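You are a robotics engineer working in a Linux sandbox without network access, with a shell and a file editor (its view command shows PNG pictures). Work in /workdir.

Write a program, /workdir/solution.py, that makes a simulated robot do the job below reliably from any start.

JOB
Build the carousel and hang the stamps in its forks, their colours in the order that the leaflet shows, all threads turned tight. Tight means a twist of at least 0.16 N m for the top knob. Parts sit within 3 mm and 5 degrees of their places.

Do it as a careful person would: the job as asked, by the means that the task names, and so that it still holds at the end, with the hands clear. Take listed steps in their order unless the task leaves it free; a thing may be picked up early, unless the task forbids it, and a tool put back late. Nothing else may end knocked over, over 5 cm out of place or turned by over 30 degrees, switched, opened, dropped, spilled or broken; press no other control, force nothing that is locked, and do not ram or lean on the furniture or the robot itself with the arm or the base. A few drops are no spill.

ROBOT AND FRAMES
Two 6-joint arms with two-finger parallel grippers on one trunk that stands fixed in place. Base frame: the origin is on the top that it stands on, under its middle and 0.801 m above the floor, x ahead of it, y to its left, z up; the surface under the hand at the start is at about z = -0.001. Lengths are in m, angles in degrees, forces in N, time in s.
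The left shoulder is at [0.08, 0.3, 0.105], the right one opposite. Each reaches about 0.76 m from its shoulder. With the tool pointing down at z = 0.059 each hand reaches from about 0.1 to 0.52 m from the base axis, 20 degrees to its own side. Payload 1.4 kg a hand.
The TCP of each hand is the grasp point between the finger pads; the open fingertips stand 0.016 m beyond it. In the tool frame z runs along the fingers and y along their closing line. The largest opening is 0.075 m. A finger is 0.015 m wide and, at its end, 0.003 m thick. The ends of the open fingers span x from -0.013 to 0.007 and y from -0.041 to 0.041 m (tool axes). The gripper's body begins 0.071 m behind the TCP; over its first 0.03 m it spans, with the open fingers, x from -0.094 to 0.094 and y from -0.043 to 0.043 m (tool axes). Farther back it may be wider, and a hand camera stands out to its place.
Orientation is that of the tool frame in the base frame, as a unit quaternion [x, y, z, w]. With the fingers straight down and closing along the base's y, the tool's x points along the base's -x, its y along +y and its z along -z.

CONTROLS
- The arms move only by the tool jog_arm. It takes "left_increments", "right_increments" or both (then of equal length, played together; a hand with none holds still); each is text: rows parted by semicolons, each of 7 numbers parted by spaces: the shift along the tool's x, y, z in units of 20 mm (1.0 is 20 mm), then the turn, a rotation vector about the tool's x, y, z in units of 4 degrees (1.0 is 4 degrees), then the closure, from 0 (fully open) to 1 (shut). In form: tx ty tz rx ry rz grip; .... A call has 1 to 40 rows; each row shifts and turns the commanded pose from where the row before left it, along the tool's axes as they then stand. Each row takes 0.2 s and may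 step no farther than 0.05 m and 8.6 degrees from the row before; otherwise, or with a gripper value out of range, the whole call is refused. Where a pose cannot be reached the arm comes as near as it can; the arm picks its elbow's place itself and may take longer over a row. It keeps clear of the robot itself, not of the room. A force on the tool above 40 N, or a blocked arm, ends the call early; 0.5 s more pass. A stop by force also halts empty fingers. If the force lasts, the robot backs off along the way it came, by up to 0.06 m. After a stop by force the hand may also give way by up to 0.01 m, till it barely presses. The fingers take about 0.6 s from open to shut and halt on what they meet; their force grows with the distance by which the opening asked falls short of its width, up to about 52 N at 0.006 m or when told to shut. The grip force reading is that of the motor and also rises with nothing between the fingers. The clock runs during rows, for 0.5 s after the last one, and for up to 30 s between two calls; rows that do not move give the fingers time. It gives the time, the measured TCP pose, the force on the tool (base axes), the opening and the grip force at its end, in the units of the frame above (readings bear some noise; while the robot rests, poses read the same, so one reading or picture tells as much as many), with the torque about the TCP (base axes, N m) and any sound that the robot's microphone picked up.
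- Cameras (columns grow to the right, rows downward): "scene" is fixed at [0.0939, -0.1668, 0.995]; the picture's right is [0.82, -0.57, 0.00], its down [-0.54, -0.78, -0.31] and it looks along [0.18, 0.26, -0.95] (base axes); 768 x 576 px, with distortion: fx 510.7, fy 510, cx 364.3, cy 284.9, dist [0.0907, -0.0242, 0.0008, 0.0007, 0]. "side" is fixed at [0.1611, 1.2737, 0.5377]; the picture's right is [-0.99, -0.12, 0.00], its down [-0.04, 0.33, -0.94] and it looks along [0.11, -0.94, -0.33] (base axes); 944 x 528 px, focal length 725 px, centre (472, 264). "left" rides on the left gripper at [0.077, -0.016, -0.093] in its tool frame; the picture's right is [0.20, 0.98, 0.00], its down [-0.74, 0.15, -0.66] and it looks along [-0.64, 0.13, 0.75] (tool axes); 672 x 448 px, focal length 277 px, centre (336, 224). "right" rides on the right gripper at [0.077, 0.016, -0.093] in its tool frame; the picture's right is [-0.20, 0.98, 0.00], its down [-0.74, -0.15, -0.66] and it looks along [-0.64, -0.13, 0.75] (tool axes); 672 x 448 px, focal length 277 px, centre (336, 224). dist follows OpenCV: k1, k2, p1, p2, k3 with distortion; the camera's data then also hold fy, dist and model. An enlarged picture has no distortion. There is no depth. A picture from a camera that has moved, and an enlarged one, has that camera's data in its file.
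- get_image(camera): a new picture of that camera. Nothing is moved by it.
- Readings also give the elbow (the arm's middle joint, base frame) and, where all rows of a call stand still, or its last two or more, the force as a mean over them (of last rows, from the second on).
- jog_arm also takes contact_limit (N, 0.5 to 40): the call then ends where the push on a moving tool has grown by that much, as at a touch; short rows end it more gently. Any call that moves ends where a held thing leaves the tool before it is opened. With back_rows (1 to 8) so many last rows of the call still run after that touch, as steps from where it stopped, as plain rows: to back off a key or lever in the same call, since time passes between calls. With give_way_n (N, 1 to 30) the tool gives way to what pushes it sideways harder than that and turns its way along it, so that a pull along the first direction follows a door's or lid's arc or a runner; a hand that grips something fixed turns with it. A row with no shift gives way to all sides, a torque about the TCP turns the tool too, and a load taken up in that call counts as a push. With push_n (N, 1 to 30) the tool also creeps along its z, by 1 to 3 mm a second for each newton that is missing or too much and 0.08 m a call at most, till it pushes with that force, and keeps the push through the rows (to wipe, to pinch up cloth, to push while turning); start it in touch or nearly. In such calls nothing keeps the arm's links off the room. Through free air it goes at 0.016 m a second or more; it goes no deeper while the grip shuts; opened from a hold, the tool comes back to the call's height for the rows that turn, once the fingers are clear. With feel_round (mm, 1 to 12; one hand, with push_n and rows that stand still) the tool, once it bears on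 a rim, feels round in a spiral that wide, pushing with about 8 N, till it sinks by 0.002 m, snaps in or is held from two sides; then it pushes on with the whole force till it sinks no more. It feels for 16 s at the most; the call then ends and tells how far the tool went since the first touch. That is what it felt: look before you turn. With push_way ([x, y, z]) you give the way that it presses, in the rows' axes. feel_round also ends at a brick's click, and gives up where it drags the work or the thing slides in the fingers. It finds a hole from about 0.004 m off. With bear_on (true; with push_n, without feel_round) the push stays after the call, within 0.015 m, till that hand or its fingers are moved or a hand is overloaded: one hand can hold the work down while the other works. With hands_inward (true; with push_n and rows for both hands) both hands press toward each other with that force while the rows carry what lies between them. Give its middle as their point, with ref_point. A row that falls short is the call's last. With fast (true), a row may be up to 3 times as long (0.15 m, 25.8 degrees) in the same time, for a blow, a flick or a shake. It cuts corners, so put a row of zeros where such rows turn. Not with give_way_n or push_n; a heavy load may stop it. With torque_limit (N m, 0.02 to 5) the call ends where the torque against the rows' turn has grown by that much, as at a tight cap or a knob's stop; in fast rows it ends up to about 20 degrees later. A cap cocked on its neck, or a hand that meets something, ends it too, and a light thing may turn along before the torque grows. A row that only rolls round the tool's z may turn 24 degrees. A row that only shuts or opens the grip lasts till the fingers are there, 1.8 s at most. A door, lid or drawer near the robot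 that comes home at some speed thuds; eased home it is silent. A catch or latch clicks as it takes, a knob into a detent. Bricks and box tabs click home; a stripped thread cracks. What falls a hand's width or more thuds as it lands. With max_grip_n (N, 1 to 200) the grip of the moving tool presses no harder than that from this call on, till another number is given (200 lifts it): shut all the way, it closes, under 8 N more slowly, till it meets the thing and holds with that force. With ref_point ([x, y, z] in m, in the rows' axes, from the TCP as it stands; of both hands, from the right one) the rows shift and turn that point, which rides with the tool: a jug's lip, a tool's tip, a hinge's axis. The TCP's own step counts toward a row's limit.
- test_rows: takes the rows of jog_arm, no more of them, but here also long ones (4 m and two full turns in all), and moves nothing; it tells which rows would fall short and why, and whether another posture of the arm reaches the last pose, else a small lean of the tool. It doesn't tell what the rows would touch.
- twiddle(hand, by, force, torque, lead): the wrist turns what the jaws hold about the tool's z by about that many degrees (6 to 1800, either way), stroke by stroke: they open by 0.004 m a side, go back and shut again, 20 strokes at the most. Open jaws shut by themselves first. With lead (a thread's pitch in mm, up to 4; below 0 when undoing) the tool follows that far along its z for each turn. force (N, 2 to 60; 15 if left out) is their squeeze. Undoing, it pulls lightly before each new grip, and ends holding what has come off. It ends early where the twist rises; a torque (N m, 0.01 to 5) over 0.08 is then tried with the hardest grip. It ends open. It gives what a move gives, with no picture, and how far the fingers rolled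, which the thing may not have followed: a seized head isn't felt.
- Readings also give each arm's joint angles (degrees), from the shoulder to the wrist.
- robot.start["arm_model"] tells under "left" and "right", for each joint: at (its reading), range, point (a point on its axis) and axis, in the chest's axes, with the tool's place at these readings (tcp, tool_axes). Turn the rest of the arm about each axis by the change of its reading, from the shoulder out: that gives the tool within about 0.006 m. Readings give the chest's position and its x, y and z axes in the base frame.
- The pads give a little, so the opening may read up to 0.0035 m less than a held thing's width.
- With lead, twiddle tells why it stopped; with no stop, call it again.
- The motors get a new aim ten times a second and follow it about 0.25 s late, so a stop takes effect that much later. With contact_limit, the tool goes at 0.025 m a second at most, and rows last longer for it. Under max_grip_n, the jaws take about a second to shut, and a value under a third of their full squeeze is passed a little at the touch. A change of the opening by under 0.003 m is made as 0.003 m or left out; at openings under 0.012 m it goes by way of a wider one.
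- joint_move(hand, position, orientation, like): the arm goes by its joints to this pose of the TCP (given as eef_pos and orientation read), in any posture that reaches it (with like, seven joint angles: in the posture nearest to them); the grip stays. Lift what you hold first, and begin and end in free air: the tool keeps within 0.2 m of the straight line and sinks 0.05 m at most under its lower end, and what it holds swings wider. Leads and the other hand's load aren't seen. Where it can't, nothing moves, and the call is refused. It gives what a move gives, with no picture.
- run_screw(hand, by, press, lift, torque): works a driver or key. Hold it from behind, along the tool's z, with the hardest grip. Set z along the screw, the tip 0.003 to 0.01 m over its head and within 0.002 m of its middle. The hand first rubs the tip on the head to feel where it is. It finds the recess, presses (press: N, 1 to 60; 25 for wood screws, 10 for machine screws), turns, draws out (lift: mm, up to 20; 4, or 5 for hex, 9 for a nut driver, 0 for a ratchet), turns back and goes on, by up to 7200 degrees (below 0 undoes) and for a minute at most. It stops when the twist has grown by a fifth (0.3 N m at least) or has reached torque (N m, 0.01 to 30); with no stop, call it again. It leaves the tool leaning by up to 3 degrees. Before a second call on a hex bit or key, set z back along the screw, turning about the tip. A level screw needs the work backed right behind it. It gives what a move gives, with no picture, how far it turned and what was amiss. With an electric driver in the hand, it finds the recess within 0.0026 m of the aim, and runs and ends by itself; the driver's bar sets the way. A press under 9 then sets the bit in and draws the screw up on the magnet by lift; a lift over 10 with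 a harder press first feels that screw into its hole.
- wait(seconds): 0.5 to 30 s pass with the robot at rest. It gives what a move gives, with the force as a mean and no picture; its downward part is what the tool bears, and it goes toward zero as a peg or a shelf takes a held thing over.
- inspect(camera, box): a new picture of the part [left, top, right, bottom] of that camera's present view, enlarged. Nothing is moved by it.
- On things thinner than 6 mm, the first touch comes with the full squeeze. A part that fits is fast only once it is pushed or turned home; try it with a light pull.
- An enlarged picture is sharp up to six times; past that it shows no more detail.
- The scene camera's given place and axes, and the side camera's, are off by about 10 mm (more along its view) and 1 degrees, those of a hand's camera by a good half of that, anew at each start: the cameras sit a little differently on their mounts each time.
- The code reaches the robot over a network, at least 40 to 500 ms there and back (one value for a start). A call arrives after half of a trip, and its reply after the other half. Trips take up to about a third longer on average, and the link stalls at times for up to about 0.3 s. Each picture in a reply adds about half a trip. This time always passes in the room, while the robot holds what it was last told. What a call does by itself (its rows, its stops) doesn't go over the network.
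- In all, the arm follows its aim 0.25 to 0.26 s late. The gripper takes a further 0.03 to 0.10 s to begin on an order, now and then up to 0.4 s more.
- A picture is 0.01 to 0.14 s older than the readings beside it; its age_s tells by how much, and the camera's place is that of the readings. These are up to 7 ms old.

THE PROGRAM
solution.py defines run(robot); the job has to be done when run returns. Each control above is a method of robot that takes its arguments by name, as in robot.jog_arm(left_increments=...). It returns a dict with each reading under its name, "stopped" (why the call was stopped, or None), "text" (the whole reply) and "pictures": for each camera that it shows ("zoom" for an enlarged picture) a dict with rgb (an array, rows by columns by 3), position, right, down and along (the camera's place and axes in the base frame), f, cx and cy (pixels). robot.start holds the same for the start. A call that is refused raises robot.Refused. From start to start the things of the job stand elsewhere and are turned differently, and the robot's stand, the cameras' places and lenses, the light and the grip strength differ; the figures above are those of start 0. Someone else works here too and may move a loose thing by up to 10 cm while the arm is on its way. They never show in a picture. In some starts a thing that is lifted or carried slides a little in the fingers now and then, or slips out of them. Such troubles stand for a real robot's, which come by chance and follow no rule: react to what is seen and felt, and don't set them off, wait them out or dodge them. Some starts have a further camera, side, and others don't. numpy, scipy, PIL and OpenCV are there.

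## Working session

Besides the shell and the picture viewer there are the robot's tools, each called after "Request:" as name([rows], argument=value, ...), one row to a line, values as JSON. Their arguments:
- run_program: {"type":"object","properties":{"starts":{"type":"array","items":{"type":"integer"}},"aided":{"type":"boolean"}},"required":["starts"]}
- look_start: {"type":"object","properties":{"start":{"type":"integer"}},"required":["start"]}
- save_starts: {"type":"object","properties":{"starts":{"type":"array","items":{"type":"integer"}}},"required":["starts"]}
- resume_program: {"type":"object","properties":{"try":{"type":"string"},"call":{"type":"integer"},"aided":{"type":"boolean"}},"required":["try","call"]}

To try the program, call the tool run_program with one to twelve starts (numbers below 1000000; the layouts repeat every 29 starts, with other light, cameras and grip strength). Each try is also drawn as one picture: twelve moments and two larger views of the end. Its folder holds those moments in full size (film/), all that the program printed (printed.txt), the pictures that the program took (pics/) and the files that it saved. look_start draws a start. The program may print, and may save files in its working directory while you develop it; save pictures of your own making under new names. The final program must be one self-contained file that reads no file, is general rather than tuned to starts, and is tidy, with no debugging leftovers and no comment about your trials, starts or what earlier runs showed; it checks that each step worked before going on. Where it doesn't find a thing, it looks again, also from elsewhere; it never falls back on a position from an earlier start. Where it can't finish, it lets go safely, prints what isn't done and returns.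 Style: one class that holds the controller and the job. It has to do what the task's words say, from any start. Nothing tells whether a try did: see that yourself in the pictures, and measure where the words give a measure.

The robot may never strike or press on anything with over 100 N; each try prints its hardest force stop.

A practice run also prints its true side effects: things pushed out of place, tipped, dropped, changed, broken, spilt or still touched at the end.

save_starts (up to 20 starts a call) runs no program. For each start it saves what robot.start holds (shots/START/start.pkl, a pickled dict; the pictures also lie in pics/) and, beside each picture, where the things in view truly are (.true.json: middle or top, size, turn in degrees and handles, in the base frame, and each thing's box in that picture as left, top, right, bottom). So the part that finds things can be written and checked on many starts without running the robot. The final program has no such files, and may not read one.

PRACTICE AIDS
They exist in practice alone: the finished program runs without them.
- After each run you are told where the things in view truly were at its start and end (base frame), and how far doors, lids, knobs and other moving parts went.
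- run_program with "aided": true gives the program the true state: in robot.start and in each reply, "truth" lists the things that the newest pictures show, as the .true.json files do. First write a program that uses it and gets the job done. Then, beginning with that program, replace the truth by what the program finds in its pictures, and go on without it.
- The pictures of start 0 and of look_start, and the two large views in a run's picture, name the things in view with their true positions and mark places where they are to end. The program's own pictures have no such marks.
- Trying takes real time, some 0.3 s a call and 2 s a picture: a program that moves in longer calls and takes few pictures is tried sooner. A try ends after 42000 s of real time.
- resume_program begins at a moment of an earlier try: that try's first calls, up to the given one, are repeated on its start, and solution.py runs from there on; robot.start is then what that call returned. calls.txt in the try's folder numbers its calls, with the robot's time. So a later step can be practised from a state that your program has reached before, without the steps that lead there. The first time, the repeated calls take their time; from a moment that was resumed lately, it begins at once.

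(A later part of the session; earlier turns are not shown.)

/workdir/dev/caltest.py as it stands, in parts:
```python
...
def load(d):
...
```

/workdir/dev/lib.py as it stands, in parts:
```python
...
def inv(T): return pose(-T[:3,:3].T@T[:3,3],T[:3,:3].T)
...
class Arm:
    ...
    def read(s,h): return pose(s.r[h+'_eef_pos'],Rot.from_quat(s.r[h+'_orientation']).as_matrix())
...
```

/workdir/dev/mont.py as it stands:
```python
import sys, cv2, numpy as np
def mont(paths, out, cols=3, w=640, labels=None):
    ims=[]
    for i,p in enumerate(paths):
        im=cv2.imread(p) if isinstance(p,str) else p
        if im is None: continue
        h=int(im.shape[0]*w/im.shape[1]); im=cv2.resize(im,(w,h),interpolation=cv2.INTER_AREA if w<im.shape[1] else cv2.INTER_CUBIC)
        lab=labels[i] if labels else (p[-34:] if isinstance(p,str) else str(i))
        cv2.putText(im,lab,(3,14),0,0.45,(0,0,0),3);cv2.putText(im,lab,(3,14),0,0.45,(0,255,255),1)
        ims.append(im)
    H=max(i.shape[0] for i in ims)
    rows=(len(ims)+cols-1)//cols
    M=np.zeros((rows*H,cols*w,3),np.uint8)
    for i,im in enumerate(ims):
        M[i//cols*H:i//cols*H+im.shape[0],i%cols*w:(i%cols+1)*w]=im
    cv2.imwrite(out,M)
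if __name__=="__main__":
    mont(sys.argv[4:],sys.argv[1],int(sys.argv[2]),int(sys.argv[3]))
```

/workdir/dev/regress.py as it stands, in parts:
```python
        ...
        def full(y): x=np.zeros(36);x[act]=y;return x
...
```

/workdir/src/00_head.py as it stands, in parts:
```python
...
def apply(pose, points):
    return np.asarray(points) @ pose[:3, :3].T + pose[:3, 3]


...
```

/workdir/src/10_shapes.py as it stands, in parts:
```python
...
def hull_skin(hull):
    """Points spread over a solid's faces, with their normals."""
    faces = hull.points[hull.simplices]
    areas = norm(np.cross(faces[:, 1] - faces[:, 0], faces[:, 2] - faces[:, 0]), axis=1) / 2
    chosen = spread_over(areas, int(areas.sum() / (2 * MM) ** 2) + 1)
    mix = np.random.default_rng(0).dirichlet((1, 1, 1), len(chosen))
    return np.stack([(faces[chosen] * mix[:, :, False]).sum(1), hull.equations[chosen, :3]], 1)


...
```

View /workdir/dev/m1.png

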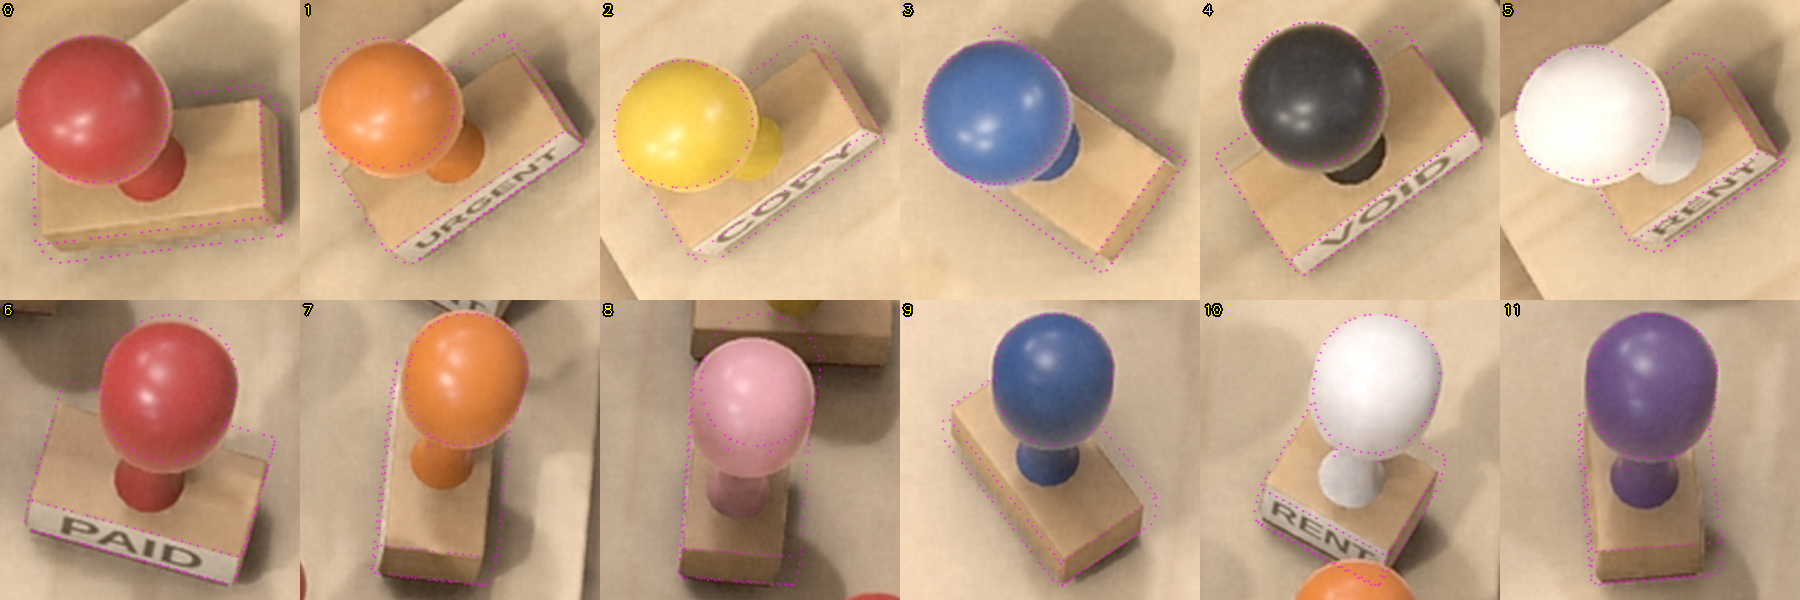

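```bash
cd /workdir && sed -i 's/mix\[:, :, False\]/mix[:, :, None]/' src/10_shapes.py && python3 dev/tsurvey.py 4 5 6 7 8 9
```

```text
4 14 foot 81/- fp -/- | tube 91/67 fp 42/67 | bottle green large wheel NONE | red 69/38 fp -/38 | orange 57/- fp -/- | yellow 58/19 fp -/19 | green 63/30 fp -/30 | blue 75/38 fp -/38 | black 62/60 fp 32/60 | tube 42/67 fp 42/66 WRONG | bottle green small wheel NONE | white 65/55 fp 22/55 | purple 76/23 fp -/23 | teal 66/33 fp -/33 | pink 59/73 fp 59/20 | knob 80/59 fp 46/54
5 15 foot 73/- fp 61/- | tube 81/83 fp 81/66 WRONG | bottle green large wheel NONE | red 62/25 fp -/25 | orange 69/30 fp -/30 | yellow 64/29 fp -/29 | green 40/41 fp 40/38 WRONG | blue 72/55 fp -/55 | black 70/34 fp 35/34 | tube 81/66 fp 34/66 | bottle green small wheel NONE | white 59/50 fp 44/50 | purple small stamp NONE | teal 68/32 fp -/32 | pink 49/21 fp -/21 | knob 43/83 fp 43/45 TILT
6 13 foot 88/- fp 43/- | tube 73/53 fp 36/53 | bottle green large wheel NONE | red 63/21 fp -/21 | orange 71/19 fp -/19 | yellow 58/22 fp -/22 | green 61/30 fp 27/30 | blue 69/- fp -/- | black 71/72 fp 71/57 | tube 70/53 fp 36/53 | bottle green small wheel NONE | white 66/62 fp 27/62 | purple 61/24 fp -/24 | teal 32/69 fp 32/- TILT | pink 68/58 fp 37/58
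7 16 foot 90/- fp 27/- | tube 87/60 fp 41/60 | bottle green large wheel NONE | red 71/84 fp 71/- | orange 73/61 fp -/61 | yellow 58/22 fp -/22 | green 59/50 fp 41/50 | blue 69/55 fp -/55 | black 57/72 fp 57/67 WRONG | tube 77/60 fp 41/60 | bottle green small wheel NONE | white 55/46 fp 40/46 | purple 63/34 fp -/34 | teal -/72 fp -/52 TILT | pink 54/25 fp -/25 | knob 80/69 fp 51/66
8 14 foot 73/- fp 43/- | tube 85/50 fp 44/48 TILT | bottle green large wheel NONE | red 70/26 fp -/26 | orange 65/31 fp 34/23 | yellow 55/22 fp -/- | green 69/32 fp -/32 | blue 67/22 fp -/22 | black 71/37 fp 33/37 | tube 44/50 fp 44/48 | small wheel 80/76 fp -/- | white 54/46 fp 38/46 | purple 68/55 fp 30/55 | teal 73/50 fp 24/50 | pink 50/25 fp 43/25 | knob 79/72 fp 41/36
9 15 foot 71/- fp -/- | tube 84/80 fp 42/80 | bottle green large wheel NONE | red 61/27 fp -/27 | orange 63/26 fp 34/26 | yellow 61/- fp -/- | green 70/29 fp 26/29 | blue 41/- fp -/- | black 62/42 fp 27/42 | tube 83/80 fp 42/80 | bottle green small wheel NONE | white 57/45 fp -/45 | purple 64/68 fp 64/32 WRONG | teal 64/63 fp -/63 | pink 49/20 fp -/20 | knob 91/71 fp 38/44
```

View /workdir/dev/m1.png

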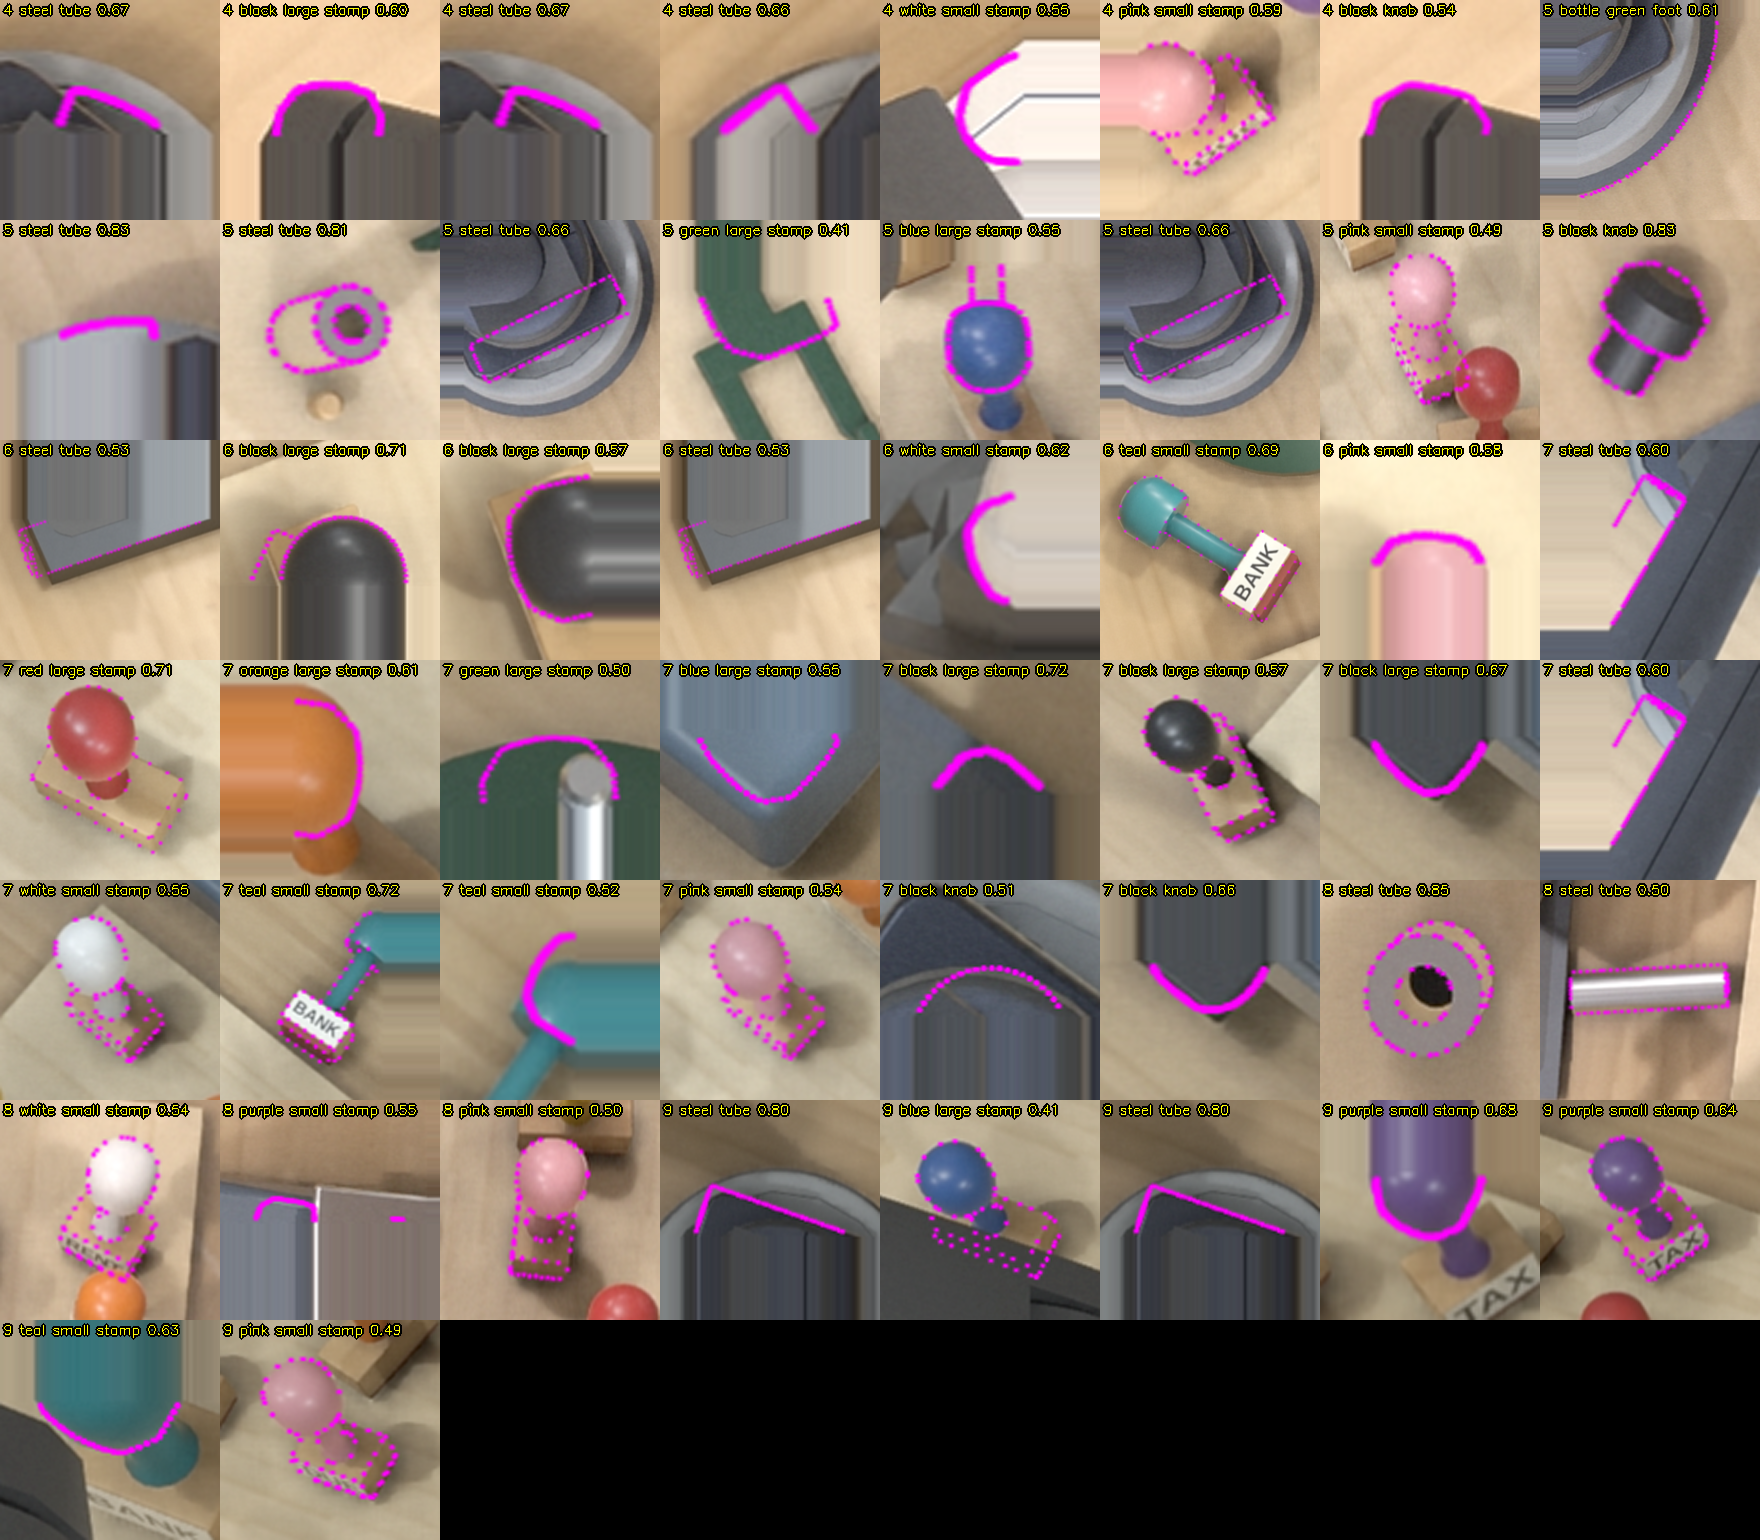

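```bash
cd /workdir && cat > /tmp/a.py <<'E'
exec(open('/workdir/dev/off.py').read())
I=[]
for st in (0,12):
    out,P=pickle.load(open(f'runs/004_start{st}/sfm.pkl','rb'));D=pickle.load(open(f'runs/004_start{st}/true.pkl','rb'))
    P=apply(D[5]['T']@inv(out[5]['T']),P);P=P[cKDTree(P).query(P,5)[0][:,-1]<0.006]
    for mode in (0,1):
        im=np.full((640,960,3),255,'u1')
        f=(lambda p:(int(480-p[1]*600),int(560-p[0]*600))) if mode==0 else (lambda p:(int(100+p[0]*900),int(600-p[2]*900)))
        for g in np.arange(-8,10)/10:
            for a,b in ((([g,-1,0],[g,1,0]),([-1,g,0],[1,g,0])) if mode==0 else (([g,0,-1],[g,0,1]),([-1,0,g],[1,0,g]))): cv2.line(im,f(a),f(b),(200,200,200) if g else (0,0,0))
        for p in P[np.argsort(P[:,2])]:
            if p[2]>-0.03 and norm(p)<1.5:
                c=cv2.applyColorMap(np.uint8([[np.clip(p[2]/0.4*255 if mode==0 else (p[1]+.6)/1.3*255,0,255)]]),cv2.COLORMAP_JET)[0,0];cv2.circle(im,f(p),2,c.tolist(),-1)
        I.append(im)
I+= [cv2.imread('start0/pics/000_side.png')]+[cv2.imread(p) for p in sorted(glob.glob('shots/*/pics/*side.png'))[2:3]]
mont(I,'dev/m1.png',2,800)
E
python3 /tmp/a.py
```

```text
(no output)
```

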